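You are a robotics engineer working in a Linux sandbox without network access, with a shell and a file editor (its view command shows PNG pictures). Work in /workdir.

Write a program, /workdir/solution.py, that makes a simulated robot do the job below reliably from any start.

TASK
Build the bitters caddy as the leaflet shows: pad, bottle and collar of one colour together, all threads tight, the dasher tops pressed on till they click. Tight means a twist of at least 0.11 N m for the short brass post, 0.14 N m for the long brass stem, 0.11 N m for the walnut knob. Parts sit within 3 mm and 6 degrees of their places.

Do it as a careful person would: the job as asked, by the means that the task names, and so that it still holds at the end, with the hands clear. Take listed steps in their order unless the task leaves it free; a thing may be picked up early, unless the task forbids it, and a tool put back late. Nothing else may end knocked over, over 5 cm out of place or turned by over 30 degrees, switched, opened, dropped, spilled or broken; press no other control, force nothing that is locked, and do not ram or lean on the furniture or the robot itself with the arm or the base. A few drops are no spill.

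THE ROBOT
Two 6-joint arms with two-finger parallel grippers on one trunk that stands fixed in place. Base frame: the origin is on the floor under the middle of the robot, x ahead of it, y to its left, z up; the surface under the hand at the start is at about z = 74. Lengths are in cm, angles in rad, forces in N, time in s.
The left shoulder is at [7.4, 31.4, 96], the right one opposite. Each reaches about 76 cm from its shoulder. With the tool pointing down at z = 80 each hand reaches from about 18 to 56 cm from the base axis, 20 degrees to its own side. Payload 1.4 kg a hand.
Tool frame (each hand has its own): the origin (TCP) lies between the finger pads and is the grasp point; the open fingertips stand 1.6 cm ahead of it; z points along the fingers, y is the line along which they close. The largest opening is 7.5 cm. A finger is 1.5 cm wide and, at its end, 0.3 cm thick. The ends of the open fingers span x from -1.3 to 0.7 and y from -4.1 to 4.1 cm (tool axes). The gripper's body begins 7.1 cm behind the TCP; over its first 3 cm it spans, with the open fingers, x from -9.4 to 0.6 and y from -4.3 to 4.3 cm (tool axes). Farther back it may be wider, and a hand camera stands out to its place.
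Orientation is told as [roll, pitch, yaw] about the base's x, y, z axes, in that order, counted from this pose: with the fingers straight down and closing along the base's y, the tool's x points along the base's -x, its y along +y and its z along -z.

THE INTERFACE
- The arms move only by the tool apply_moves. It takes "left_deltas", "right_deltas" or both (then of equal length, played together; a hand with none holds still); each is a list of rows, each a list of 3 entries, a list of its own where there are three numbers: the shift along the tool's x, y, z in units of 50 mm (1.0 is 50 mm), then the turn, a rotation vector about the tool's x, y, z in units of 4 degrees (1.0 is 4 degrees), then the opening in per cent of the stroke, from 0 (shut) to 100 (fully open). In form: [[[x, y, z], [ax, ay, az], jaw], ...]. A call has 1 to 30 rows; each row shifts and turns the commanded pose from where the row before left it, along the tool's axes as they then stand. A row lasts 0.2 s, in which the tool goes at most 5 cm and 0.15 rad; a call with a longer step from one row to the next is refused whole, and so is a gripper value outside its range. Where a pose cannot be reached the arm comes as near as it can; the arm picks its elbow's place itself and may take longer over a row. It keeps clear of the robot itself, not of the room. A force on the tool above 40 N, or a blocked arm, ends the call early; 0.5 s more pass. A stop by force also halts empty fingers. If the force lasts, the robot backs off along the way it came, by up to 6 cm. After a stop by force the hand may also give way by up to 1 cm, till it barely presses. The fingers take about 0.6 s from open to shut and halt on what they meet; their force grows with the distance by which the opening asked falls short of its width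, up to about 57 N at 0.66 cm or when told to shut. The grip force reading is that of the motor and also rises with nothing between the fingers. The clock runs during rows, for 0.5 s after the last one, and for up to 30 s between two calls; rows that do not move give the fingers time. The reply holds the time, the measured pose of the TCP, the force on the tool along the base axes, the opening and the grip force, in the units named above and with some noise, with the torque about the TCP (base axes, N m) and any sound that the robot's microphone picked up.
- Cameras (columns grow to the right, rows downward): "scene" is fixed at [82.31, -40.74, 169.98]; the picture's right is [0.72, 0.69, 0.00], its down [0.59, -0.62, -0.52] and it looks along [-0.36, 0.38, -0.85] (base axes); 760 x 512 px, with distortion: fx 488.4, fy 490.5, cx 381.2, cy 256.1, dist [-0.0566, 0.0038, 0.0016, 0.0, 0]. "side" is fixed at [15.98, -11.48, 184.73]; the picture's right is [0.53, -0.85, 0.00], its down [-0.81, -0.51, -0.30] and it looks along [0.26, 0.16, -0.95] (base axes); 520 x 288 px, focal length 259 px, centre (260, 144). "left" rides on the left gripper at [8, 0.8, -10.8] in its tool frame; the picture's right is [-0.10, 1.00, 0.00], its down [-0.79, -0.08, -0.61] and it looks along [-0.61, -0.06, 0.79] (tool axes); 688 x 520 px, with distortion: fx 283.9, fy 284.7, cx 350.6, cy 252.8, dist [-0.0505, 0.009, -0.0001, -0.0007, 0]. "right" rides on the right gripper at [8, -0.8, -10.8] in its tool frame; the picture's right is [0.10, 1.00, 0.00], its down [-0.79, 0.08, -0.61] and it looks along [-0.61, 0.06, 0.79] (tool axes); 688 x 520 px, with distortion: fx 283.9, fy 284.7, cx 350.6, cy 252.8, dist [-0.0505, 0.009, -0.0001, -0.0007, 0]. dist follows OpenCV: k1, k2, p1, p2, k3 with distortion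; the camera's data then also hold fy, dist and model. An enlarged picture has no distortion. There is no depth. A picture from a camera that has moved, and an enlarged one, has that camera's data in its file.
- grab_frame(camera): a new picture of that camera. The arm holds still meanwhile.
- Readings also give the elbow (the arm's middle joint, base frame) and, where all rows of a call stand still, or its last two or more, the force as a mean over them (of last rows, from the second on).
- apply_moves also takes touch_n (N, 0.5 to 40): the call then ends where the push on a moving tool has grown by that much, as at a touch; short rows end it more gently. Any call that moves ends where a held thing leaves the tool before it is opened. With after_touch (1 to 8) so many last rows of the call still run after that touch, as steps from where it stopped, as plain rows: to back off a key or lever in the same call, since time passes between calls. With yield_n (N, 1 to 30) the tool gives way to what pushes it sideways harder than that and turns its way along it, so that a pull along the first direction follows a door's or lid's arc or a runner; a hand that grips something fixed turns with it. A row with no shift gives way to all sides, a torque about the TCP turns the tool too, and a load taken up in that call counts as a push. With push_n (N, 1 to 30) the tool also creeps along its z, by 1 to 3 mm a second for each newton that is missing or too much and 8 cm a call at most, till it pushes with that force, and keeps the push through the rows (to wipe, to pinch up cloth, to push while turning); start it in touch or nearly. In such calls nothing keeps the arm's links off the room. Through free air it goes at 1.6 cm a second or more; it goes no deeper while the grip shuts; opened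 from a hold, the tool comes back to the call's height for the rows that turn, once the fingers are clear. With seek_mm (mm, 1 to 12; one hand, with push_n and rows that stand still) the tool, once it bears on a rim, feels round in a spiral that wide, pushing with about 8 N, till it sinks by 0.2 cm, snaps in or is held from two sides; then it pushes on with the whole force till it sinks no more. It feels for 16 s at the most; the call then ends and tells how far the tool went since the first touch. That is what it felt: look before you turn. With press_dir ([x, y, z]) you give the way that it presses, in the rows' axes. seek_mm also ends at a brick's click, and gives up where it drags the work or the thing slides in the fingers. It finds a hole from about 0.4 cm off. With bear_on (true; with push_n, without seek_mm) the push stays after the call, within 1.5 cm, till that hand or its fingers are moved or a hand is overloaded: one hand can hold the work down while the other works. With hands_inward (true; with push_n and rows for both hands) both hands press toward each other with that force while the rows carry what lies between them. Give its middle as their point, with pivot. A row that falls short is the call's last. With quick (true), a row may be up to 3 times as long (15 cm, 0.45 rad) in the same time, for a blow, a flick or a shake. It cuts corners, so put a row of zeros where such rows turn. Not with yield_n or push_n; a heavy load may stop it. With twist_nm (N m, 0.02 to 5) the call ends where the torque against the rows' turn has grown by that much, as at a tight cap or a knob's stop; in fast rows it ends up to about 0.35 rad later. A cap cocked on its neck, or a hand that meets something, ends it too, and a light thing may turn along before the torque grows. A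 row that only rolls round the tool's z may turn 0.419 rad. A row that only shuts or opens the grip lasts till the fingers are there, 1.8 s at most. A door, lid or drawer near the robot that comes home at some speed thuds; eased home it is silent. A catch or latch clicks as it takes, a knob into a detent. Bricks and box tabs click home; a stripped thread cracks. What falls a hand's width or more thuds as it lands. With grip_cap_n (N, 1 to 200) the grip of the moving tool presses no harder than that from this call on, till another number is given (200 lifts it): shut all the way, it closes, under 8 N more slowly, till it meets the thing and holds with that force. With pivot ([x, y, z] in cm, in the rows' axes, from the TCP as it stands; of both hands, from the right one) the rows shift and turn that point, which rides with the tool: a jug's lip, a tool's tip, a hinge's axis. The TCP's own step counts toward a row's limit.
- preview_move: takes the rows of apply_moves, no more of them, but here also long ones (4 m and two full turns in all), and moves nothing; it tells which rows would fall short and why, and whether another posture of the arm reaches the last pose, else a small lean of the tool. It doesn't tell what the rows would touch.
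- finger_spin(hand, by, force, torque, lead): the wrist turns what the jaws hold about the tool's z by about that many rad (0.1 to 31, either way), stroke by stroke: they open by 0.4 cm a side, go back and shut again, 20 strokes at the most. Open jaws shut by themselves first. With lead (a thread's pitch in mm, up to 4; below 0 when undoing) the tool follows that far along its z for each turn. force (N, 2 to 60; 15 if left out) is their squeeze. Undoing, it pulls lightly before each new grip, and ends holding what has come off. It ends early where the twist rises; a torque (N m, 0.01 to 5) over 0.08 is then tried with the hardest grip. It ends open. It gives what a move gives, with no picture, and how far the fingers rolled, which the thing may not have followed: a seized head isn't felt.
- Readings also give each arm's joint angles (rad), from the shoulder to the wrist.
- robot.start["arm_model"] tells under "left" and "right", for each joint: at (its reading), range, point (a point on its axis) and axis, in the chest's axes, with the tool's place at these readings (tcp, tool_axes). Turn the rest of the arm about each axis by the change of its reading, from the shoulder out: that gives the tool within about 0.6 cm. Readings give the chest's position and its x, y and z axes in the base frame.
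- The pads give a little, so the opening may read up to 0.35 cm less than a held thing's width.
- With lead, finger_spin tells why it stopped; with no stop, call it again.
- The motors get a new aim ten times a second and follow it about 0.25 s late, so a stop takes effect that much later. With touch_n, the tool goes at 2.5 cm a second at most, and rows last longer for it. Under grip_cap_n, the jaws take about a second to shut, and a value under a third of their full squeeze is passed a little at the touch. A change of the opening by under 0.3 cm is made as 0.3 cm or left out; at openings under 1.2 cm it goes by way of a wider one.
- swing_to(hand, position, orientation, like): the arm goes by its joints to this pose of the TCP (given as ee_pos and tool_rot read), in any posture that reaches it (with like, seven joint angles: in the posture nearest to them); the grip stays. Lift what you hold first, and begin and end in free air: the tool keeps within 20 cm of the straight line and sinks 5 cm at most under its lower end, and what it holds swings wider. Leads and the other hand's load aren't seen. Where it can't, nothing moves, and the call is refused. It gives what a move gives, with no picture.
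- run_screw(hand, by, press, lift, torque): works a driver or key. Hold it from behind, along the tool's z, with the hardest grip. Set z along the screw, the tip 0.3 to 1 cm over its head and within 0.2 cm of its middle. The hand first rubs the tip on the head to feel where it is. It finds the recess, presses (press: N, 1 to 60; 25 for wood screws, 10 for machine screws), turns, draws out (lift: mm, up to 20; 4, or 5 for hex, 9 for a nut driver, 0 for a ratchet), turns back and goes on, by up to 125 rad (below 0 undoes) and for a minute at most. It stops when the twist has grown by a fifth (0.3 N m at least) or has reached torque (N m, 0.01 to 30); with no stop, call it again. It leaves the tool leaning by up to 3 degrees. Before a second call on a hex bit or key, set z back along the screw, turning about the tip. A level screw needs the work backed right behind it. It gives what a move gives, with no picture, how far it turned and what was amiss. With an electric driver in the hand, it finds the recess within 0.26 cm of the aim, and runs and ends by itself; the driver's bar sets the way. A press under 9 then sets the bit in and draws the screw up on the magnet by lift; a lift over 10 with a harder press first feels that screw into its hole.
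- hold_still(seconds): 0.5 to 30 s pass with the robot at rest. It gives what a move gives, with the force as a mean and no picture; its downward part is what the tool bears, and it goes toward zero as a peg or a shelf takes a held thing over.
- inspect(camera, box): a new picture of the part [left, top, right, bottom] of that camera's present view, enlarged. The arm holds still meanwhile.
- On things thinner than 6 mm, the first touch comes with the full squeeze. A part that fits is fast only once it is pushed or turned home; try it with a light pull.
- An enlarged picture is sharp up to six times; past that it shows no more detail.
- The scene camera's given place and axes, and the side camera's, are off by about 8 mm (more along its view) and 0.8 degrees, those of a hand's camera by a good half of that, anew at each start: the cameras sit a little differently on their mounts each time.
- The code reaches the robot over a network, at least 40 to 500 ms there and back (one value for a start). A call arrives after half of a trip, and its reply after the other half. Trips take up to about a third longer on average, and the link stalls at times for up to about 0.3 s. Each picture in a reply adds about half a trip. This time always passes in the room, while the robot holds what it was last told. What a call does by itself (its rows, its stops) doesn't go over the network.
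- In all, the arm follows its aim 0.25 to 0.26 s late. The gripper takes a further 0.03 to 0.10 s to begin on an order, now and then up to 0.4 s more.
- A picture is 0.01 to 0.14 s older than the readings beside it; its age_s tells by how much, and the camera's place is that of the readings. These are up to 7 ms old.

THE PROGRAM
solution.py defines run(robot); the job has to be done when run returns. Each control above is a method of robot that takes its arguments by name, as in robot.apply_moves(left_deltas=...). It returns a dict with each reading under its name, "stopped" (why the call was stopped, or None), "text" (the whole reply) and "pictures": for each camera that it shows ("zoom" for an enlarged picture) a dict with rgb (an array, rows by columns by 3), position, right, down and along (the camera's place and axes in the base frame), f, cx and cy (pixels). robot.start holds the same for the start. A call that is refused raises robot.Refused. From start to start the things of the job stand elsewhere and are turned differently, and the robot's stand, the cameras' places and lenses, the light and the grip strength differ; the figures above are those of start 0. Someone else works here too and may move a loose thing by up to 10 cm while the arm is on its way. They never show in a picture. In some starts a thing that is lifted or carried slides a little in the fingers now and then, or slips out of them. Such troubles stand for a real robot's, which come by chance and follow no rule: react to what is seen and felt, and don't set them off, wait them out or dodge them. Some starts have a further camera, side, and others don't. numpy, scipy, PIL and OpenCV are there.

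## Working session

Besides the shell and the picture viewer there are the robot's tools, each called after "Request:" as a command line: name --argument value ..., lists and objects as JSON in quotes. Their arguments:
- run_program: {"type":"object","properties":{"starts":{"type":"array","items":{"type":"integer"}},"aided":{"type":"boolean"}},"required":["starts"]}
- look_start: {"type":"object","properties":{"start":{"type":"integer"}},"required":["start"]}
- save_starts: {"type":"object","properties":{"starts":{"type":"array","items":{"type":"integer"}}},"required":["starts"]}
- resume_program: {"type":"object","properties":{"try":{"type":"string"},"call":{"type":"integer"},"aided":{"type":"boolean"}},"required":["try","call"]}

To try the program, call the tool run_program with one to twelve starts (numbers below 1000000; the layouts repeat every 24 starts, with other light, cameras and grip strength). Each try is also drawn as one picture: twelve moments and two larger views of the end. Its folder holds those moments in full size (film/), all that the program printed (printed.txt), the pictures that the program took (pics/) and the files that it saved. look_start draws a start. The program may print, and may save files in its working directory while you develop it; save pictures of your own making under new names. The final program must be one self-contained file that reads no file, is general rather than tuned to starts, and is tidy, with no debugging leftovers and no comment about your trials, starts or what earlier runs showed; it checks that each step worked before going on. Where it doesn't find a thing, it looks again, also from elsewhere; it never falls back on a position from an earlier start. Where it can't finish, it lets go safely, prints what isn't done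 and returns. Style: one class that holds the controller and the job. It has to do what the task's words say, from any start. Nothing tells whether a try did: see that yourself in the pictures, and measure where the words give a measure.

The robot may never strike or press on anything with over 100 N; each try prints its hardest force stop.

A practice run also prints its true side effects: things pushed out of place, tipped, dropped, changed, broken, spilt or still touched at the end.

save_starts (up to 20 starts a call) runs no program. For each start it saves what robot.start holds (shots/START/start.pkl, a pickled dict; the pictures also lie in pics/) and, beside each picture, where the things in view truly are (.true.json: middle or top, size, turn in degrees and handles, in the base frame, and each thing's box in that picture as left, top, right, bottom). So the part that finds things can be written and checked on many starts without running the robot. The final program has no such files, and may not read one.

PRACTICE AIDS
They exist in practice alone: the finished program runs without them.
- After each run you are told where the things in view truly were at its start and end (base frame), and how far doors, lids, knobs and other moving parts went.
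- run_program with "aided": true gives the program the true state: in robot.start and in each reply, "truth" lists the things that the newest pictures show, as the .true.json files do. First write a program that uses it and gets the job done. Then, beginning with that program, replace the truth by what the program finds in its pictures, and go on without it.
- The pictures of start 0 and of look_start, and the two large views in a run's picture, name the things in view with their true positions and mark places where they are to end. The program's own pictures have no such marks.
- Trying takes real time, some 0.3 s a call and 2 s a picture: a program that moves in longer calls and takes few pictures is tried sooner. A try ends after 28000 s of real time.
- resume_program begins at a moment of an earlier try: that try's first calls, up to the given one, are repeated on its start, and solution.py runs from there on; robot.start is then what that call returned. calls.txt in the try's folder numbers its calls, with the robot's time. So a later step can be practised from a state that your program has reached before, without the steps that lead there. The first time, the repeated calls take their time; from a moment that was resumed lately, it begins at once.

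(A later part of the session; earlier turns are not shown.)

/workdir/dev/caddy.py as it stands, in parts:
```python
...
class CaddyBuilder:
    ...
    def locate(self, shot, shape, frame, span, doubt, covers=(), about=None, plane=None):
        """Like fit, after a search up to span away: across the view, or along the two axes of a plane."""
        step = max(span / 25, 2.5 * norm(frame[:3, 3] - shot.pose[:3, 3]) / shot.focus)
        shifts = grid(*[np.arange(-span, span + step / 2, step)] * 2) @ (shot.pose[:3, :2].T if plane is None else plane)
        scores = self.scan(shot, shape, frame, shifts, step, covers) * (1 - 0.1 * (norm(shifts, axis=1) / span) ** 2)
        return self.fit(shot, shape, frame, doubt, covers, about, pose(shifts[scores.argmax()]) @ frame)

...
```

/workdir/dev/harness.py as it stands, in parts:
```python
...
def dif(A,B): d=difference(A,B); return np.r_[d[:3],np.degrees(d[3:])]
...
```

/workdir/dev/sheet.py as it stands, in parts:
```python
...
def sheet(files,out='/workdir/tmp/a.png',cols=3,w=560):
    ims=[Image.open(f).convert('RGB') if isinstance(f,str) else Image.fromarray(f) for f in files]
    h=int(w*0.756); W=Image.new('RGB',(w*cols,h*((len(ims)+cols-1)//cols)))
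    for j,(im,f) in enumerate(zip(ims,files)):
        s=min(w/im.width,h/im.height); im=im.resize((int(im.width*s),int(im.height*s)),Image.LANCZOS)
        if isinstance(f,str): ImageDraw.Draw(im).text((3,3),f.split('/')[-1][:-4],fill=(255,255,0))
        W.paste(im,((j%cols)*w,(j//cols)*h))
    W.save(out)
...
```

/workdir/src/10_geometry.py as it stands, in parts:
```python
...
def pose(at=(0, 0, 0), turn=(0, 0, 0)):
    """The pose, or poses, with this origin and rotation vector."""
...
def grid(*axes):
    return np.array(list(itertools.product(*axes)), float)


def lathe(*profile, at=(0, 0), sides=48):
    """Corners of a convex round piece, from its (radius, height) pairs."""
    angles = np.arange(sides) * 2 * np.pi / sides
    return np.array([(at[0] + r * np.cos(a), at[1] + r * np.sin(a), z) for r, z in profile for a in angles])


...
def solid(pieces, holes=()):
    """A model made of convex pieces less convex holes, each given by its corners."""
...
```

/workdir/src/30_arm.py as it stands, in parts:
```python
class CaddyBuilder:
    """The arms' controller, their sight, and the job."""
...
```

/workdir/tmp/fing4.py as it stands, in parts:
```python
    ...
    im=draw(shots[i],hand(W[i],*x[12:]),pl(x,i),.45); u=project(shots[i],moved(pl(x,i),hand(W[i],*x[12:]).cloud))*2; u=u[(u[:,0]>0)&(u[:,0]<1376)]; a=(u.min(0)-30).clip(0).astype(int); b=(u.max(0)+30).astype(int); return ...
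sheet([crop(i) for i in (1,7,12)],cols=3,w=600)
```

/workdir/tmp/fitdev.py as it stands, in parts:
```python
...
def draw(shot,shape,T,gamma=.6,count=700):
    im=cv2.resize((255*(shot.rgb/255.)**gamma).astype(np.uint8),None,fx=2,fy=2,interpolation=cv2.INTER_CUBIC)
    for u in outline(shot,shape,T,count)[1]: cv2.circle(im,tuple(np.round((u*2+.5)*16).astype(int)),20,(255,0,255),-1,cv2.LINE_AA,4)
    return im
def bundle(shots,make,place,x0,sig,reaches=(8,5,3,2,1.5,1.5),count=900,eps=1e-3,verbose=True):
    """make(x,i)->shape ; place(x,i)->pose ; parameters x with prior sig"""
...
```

```bash
cd /workdir; cat dev/sheet.py; cat > tmp/v.py <<'E'
exec(open('/workdir/tmp/fitdev.py').read())
D=pickle.load(open('tmp/prof.pkl','rb'))
ims=[]
for name in D:
    print(name,[(s.n,st,s.rgb.shape) for s,t,st in D[name]])
    print(D[name][0][1])
rows=[]
for name in ['post','stem','bitters','neck','dasher','knob','gallery']:
    L=D[name]
    for i in ([0,1,2,3] if name!='bitters' else [0,1,2,6]):
        s=L[i][0]; ims.append(cv2.resize((255*(s.rgb/255.)**.7).astype(np.uint8),(480,363)))
im=np.vstack([np.hstack(ims[i:i+4]) for i in range(0,12,4)]); cv2.imwrite('tmp/a.png',im[...,::-1])
im=np.vstack([np.hstack(ims[i:i+4]) for i in range(12,28,4)]); cv2.imwrite('tmp/b.png',im[...,::-1])
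E
python3 tmp/v.py
```

```text
import sys,glob
from PIL import Image, ImageDraw
def sheet(files,out='/workdir/tmp/a.png',cols=3,w=560):
    ims=[Image.open(f).convert('RGB') if isinstance(f,str) else Image.fromarray(f) for f in files]
    h=int(w*0.756); W=Image.new('RGB',(w*cols,h*((len(ims)+cols-1)//cols)))
    for j,(im,f) in enumerate(zip(ims,files)):
        s=min(w/im.width,h/im.height); im=im.resize((int(im.width*s),int(im.height*s)),Image.LANCZOS)
        if isinstance(f,str): ImageDraw.Draw(im).text((3,3),f.split('/')[-1][:-4],fill=(255,255,0))
        W.paste(im,((j%cols)*w,(j//cols)*h))
    W.save(out)
if __name__=='__main__':
    run=sorted(glob.glob(f'/workdir/runs/{int(sys.argv[1]):03d}_*'))[0]
    fs=[]
    for a in sys.argv[4:]:
        lo,_,hi=a.partition('-')
        for n in range(int(lo),int(hi or lo)+1): fs+=sorted(glob.glob(f'{run}/pics/{n:03d}_*.png'))
    sheet(fs,cols=int(sys.argv[2]),w=int(sys.argv[3]))
post [(95, 10, (516, 688, 3)), (97, 10, (516, 688, 3)), (99, 10, (516, 688, 3)), (86, 13, (516, 688, 3)), (88, 13, (516, 688, 3)), (90, 13, (516, 688, 3))]
{'name': 'short brass post', 'centre': [56.8, -38.1, 77.6], 'size': [1.9, 1.9, 6.2], 'yaw': -90.0, 'tilt': 0, 'foot_top_z': [74.5, 80.7]}
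stem [(101, 10, (516, 688, 3)), (103, 10, (516, 688, 3)), (105, 10, (516, 688, 3)), (92, 13, (516, 688, 3)), (94, 13, (516, 688, 3)), (96, 13, (516, 688, 3))]
{'name': 'long brass stem', 'centre': [62.3, -38.1, 78.4], 'size': [1.9, 1.9, 7.8], 'yaw': -90.0, 'tilt': 0, 'foot_top_z': [74.5, 82.3]}
knob [(107, 10, (516, 688, 3)), (109, 10, (516, 688, 3)), (111, 10, (516, 688, 3)), (98, 13, (516, 688, 3)), (100, 13, (516, 688, 3)), (102, 13, (516, 688, 3))]
{'name': 'walnut knob', 'centre': [46.3, -38.6, 75.8], 'size': [3.2, 3.2, 2.6], 'yaw': -90.0, 'tilt': 0, 'foot_top_z': [74.5, 77.1]}
gallery [(113, 10, (516, 688, 3)), (115, 10, (516, 688, 3)), (117, 10, (516, 688, 3)), (104, 13, (516, 688, 3)), (106, 13, (516, 688, 3)), (108, 13, (516, 688, 3))]
{'name': 'walnut gallery plate', 'centre': [58.3, -26.1, 75.4], 'size': [14.0, 14.0, 1.8], 'yaw': -90.0, 'tilt': 0, 'foot_top_z': [74.5, 76.3]}
bitters [(120, 10, (516, 688, 3)), (122, 10, (516, 688, 3)), (124, 10, (516, 688, 3)), (126, 10, (516, 688, 3)), (128, 10, (516, 688, 3)), (130, 10, (516, 688, 3)), (111, 13, (516, 688, 3)), (113, 13, (516, 688, 3)), (115, 13, (516, 688, 3)), (117, 13, (516, 688, 3)), (119, 13, (516, 688, 3)), (121, 13, (516, 688, 3))]
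{'name': 'green bitters bottle', 'centre': [61.3, 32.1, 79.9], 'size': [4.0, 4.0, 10.8], 'yaw': -90.0, 'tilt': 0, 'foot_top_z': [74.5, 85.3]}
neck [(132, 10, (516, 688, 3)), (134, 10, (516, 688, 3)), (136, 10, (516, 688, 3)), (123, 13, (516, 688, 3)), (125, 13, (516, 688, 3)), (127, 13, (516, 688, 3))]
{'name': 'red neck collar', 'centre': [52.8, 32.1, 75.0], 'size': [3.3, 3.3, 1.1], 'yaw': -90.0, 'tilt': 0, 'foot_top_z': [74.5, 75.6]}
dasher [(138, 10, (516, 688, 3)), (140, 10, (516, 688, 3)), (142, 10, (516, 688, 3)), (129, 13, (516, 688, 3)), (131, 13, (516, 688, 3)), (133, 13, (516, 688, 3))]
{'name': 'steel dasher top', 'centre': [45.3, 35.2, 76.0], 'size': [2.5, 2.5, 3.0], 'yaw': -90.0, 'tilt': 0, 'foot_top_z': [74.5, 77.5]}
```

View /workdir/tmp/a.png

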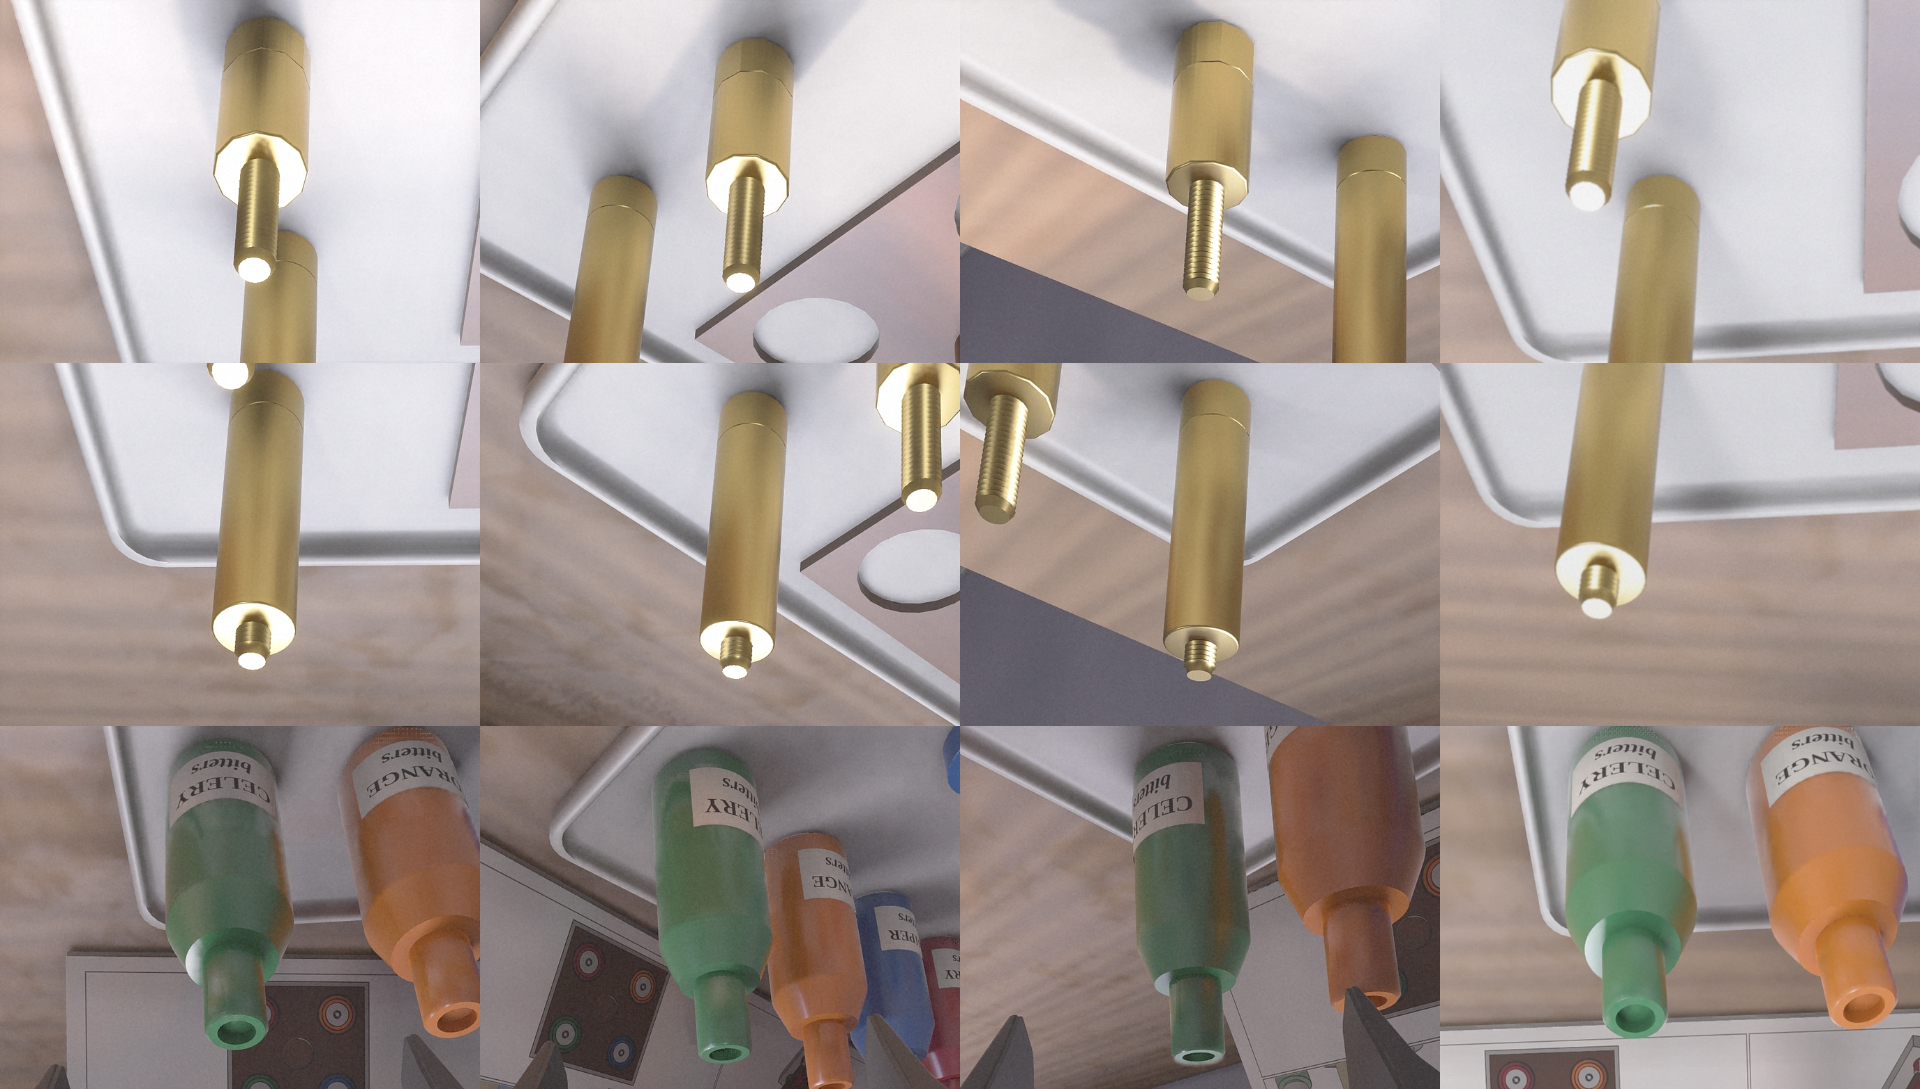

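View /workdir/tmp/b.png

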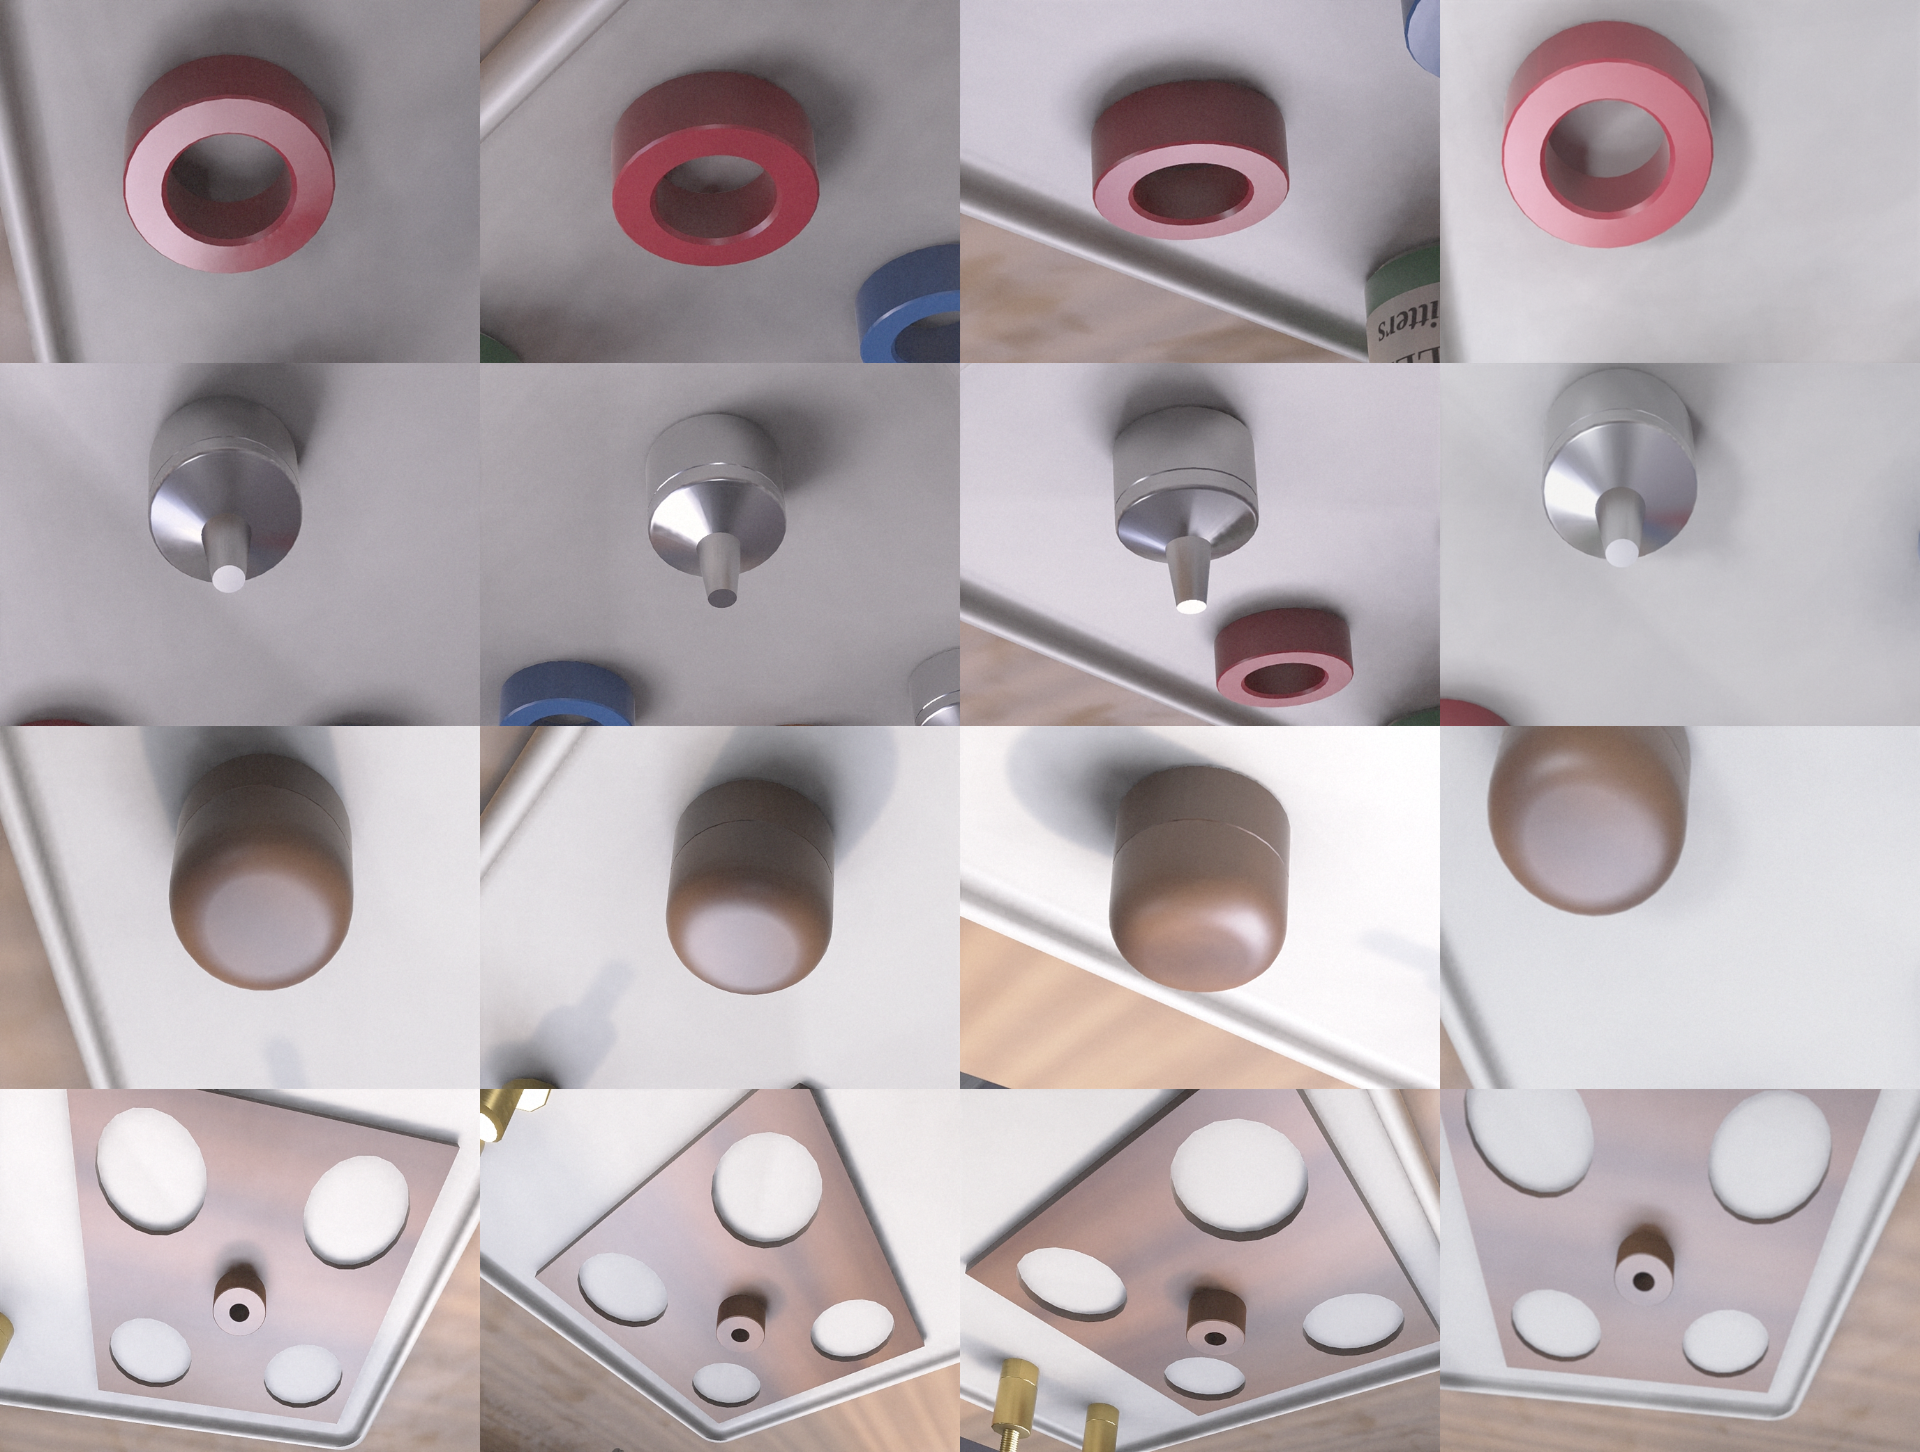

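View /workdir/start0/pics/000_scene.png

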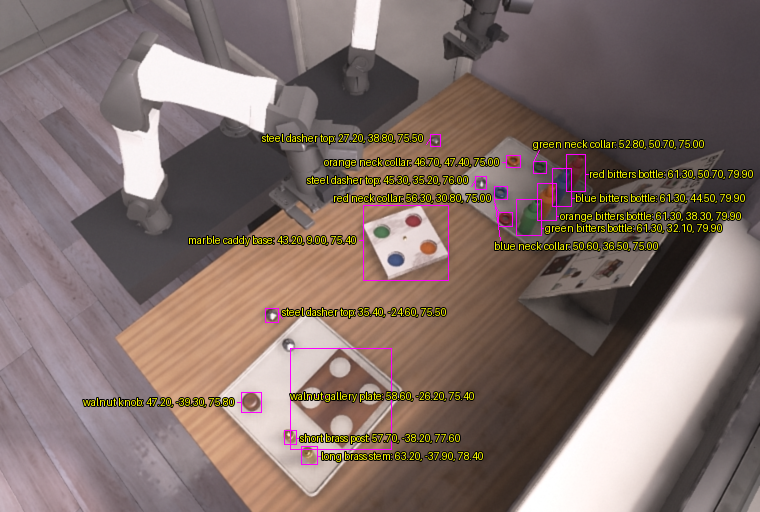

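```bash
cd /workdir; cat > tmp/prof2.py <<'E'
exec(open('/workdir/tmp/fitdev.py').read())
D=pickle.load(open('tmp/prof.pkl','rb'))
B=CaddyBuilder.__new__(CaddyBuilder)
def S(p,h=()): return solid(p,h)
L=lambda *p,**k: lathe(*p,sides=32,**k)
M={
 'post':(dict(R=.94,h=3.6,r=.36,ch=.15,cr=.1),lambda R,h,r,ch,cr:S([L((R,0),(R,h)),L((r,h),(r,6.2-ch),(r-cr,6.2))])),
 'stem':(dict(R=.94,h=7,r=.36,ch=.15,cr=.1),lambda R,h,r,ch,cr:S([L((R,0),(R,h)),L((r,h),(r,7.8-ch),(r-cr,7.8))])),
 'bitters':(dict(R=1.95,h1=7.,h2=8.6,r2=1.35,n=.88,b=.52),lambda R,h1,h2,r2,n,b:S([L((R,0),(R,h1),(r2,h2)),L((n,h2),(n,10.8))],[L((b,9.5),(b,10.8))])),
 'neck':(dict(R=1.65,r=1.0,H=1.1),lambda R,r,H:S([L((R,0),(R,H))],[L((r,0),(r,H))])),
 'dasher':(dict(R=1.25,h=1.3,h2=2.0,r2=.36,r3=.22),lambda R,h,h2,r2,r3:S([L((R,0),(R,h),(r2,h2)),L((r2,h2),(r3,3))])),
 'knob':(dict(R=1.6,f=.7,H=2.6),lambda R,f,H:S([L((R,0),*((R-f+f*np.cos(a),H-f+f*np.sin(a)) for a in np.linspace(0,np.pi/2,7)))])),
 'gallery':(dict(t=.4,hub=.95,b=.37,r=2.15,p=4.1,H=1.8),lambda t,hub,b,r,p,H:S([grid([-7,7],[-7,7],[0,t]),L((hub,t),(hub,H))],[L((b,0),(b,H))]+[L((r,0),(r,t),at=(p*i,p*j)) for i in(1,-1) for j in (1,-1)])),
}
ims=[]
for name in sys.argv[1:]:
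    p0,mk=M[name]; n=len(p0); V=[v for v in D[name]]
    if name=='bitters': V=V[:3]+V[6:9]
    cache={}
    def make(x,i):
        k=tuple(x[:n])
        if k not in cache: cache[k]=mk(*k)
        return cache[k]
    T0=[]
    for sh,t,st in V:
        T=pose([*t['centre'][:2],t['foot_top_z'][0]],Z*np.radians(t['yaw']))
        T0.append(B.locate(sh,mk(**p0),T,1.5,[1,1,.3,.005,.005,.05],[sh.hand],plane=np.eye(3)[:2])[0])
    place=lambda x,i: pose(x[n+6*i:n+6*i+3])@T0[i]@pose(turn=x[n+6*i+3:n+6*i+6])
    sig=[.3]*n+[1,1,.25,.008,.008,.05]*len(V)
    if 'H' in p0: sig[n-1]=.03
    if name in('knob','neck','dasher'): sig[0]=.015
    x,sd=bundle([v[0] for v in V],make,place,list(p0.values())+[0]*6*len(V),sig,reaches=(10,6,4,3,2,1.5),count=500)
    print(name,{k:round(float(v),3) for k,v in zip(p0,x)},sd[:n])
    print(np.array([dif(pose([*t['centre'][:2],t['foot_top_z'][0]],Z*np.radians(t['yaw'])),place(x,i)) for i,(sh,t,st) in enumerate(V)]).round(2))
    ims+=[draw(V[i][0],make(x,i),place(x,i),count=300) for i in (1,2)]
sheet(ims,cols=4,w=480)
E
time python3 tmp/prof2.py post stem bitters neck dasher knob gallery
```

```text
support [0.72, 0.83, 0.72, 0.73, 0.69, 0.7]
post {'R': 0.941, 'h': 3.583, 'r': 0.399, 'ch': 0.169, 'cr': 0.096} [0.002 0.003 0.001 0.003 0.002]
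[[ 0.7   0.23 -0.25 -0.24  0.33  0.59]
 [ 0.63  0.26 -0.27 -0.64  0.4   0.62]
 [ 0.63  0.41 -0.11 -0.26  0.48  0.23]
 [ 0.09 -0.01 -0.39 -0.97 -0.11 -0.54]
 [ 0.09  0.21 -0.49 -0.16 -0.09  0.62]
 [ 0.07  0.25 -0.11 -0.14  0.31  0.89]]
support [0.76, 0.78, 0.81, 0.74, 0.76, 0.79]
stem {'R': 0.95, 'h': 6.977, 'r': 0.395, 'ch': 0.268, 'cr': 0.094} [0.002 0.003 0.002 0.017 0.003]
[[ 0.74  0.27 -0.2  -0.38  0.11 -0.09]
 [ 0.73  0.31 -0.26 -0.37  0.08  1.23]
 [ 0.78  0.41 -0.03 -0.64 -0.06  2.58]
 [ 0.04  0.07 -0.37 -0.57  0.56 -1.71]
 [ 0.07  0.19 -0.39 -0.69  0.27  0.35]
 [ 0.08  0.27 -0.14 -0.74  0.04 -1.66]]
support [0.54, 0.49, 0.58, 0.5, 0.54, 0.59]
bitters {'R': 1.99, 'h1': 6.797, 'h2': 8.4, 'r2': 1.297, 'n': 0.892, 'b': 0.537} [0.004 0.013 0.007 0.006 0.003 0.004]
[[ 0.4   0.29 -0.1   0.54 -0.59 -3.51]
 [ 0.48  0.4  -0.01  0.2   0.23  1.19]
 [ 0.19  0.52 -0.19  0.28  0.03  0.11]
 [-0.25  0.79 -0.05  0.58  0.07 -0.92]
 [-0.11  0.93  0.01  0.32  0.04 -0.54]
 [-0.24  0.94 -0.15  0.5  -0.04 -3.15]]
support [0.65, 0.51, 0.58, 0.62, 0.47, 0.77]
neck {'R': 1.633, 'r': 1.069, 'H': 1.118} [0.009 0.006 0.006]
[[ 0.28  0.23 -0.21  0.8   0.7   0.39]
 [ 0.36  0.28 -0.13  1.3   0.47  0.5 ]
 [ 0.24  0.33 -0.4   0.62  0.7  -0.29]
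 [-0.29  0.68 -0.14  0.59  0.83  0.33]
 [-0.31  0.75 -0.07  1.35 -0.46  0.68]
 [-0.19  0.62 -0.3   0.6   0.22 -0.1 ]]
support [0.63, 0.6, 0.48, 0.68, 0.65, 0.19]
dasher {'R': 1.243, 'h': 1.489, 'h2': 2.164, 'r2': 0.369, 'r3': 0.252} [0.003 0.002 0.004 0.002 0.001]
[[ 0.15  0.27 -0.18  0.66  0.48  0.62]
 [ 0.33  0.44 -0.25  0.48  0.04  0.  ]
 [-0.08  0.44 -0.57  0.35  0.49 -2.49]
 [-0.41  0.63 -0.15  0.74  0.34  0.55]
 [-0.41  0.81 -0.19  0.52  0.41  0.01]
 [-0.62  0.8  -0.17  0.02 -0.4  -2.75]]
support [0.94, 0.95, 0.84, 0.99, 1.0, 0.93]
knob {'R': 1.603, 'f': 0.712, 'H': 2.598} [0.007 0.011 0.012]
[[ 0.53  0.22 -0.23 -0.45 -0.08  0.43]
 [ 0.55  0.25 -0.33 -0.47  0.23 -0.99]
 [ 0.54  0.28 -0.13 -1.33 -0.07 -1.16]
 [-0.12  0.   -0.28 -0.61  0.    0.41]
 [-0.13  0.11 -0.38 -0.25  0.27 -0.35]
 [-0.02  0.06 -0.13 -0.37  0.32 -0.28]]
support [0.9, 0.9, 0.95, 0.88, 0.84, 0.92]
gallery {'t': 0.386, 'hub': 1.169, 'b': 0.436, 'r': 2.124, 'p': 4.098, 'H': 1.786} [0.004 0.005 0.01  0.002 0.002 0.009]
[[ 0.62  0.57 -0.13 -0.24  0.14  0.76]
 [ 0.58  0.31 -0.18 -0.28  0.03  0.42]
 [ 0.58  0.45 -0.03 -0.35 -0.05  0.45]
 [ 0.03  0.43 -0.28 -0.43  0.14 -0.06]
 [-0.    0.11 -0.4  -0.51  0.26 -0.31]
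 [ 0.08  0.35 -0.   -0.57 -0.1  -0.25]]
real	0m15.602s
user	0m14.891s
sys	0m0.567s
```

View /workdir/tmp/a.png

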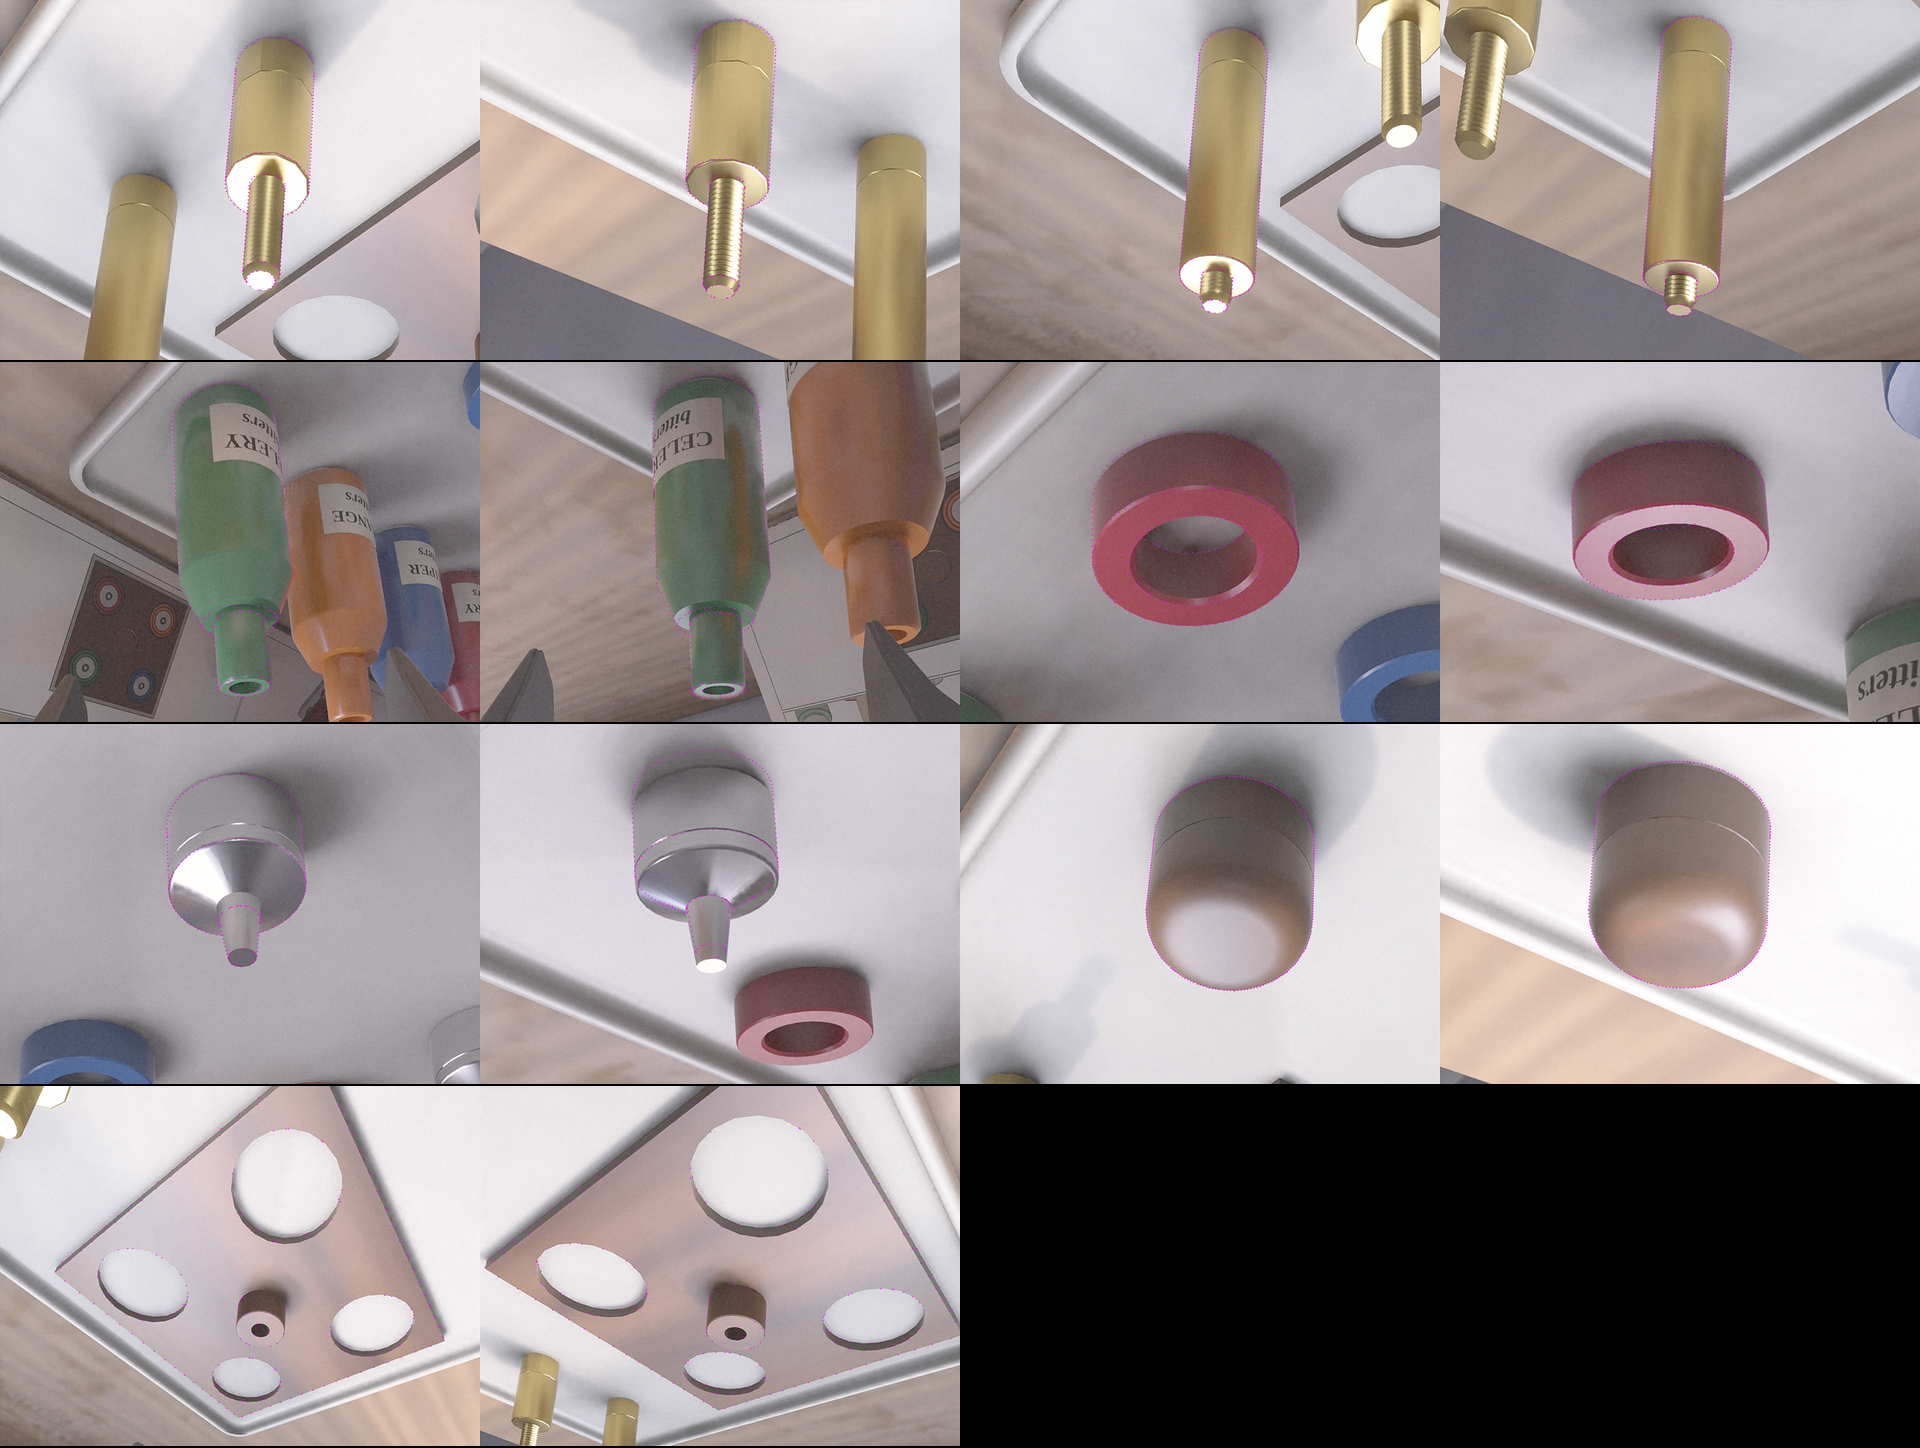

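```bash
cd /workdir; python3 - <<'E'
s=open('tmp/prof2.py').read()
import re
s=s.replace("""'dasher':(dict(R=1.25,h=1.3,h2=2.0,r2=.36,r3=.22),lambda R,h,h2,r2,r3:S([L((R,0),(R,h),(r2,h2)),L((r2,h2),(r3,3))]))""",
"""'dasher':(dict(R=1.25,s=1.2,h=1.5,h2=2.0,r2=.36,r3=.24),lambda R,s,h,h2,r2,r3:S([L((R,0),(R,s)),L((R,s),(R,h),(r2,h2)),L((r2,h2),(r3,3))]))""")
s=s.replace("[1,1,.3,.005,.005,.05]","[1,1,.15,.005,.005,.05]").replace("t['foot_top_z'][0]],Z*np.radians(t['yaw']))\n        T0","t['foot_top_z'][0]-.2],Z*np.radians(t['yaw']))\n        T0")
s=s.replace("for i in (1,2)]","for i in (0,1,2,3,4,5)]").replace("cols=4,w=480","cols=3,w=600")
open('tmp/prof3.py','w').write(s)
E
python3 tmp/prof3.py dasher
```

```text
support [0.67, 0.55, 0.85, 0.69, 0.76, 0.86]
dasher {'R': 1.244, 's': 1.172, 'h': 1.484, 'h2': 1.908, 'r2': 0.398, 'r3': 0.251} [0.002 0.002 0.002 0.003 0.002 0.001]
[[ 0.18  0.27 -0.21  0.61  0.43  0.48]
 [ 0.31  0.42 -0.22  0.57 -0.07 -0.21]
 [-0.07  0.43 -0.29  0.43  0.51 -1.12]
 [-0.51  0.61 -0.02  0.51  0.61  0.62]
 [-0.52  0.64 -0.01  0.61  0.25 -0.24]
 [-0.58  0.77 -0.14  0.47  0.1  -1.22]]
```

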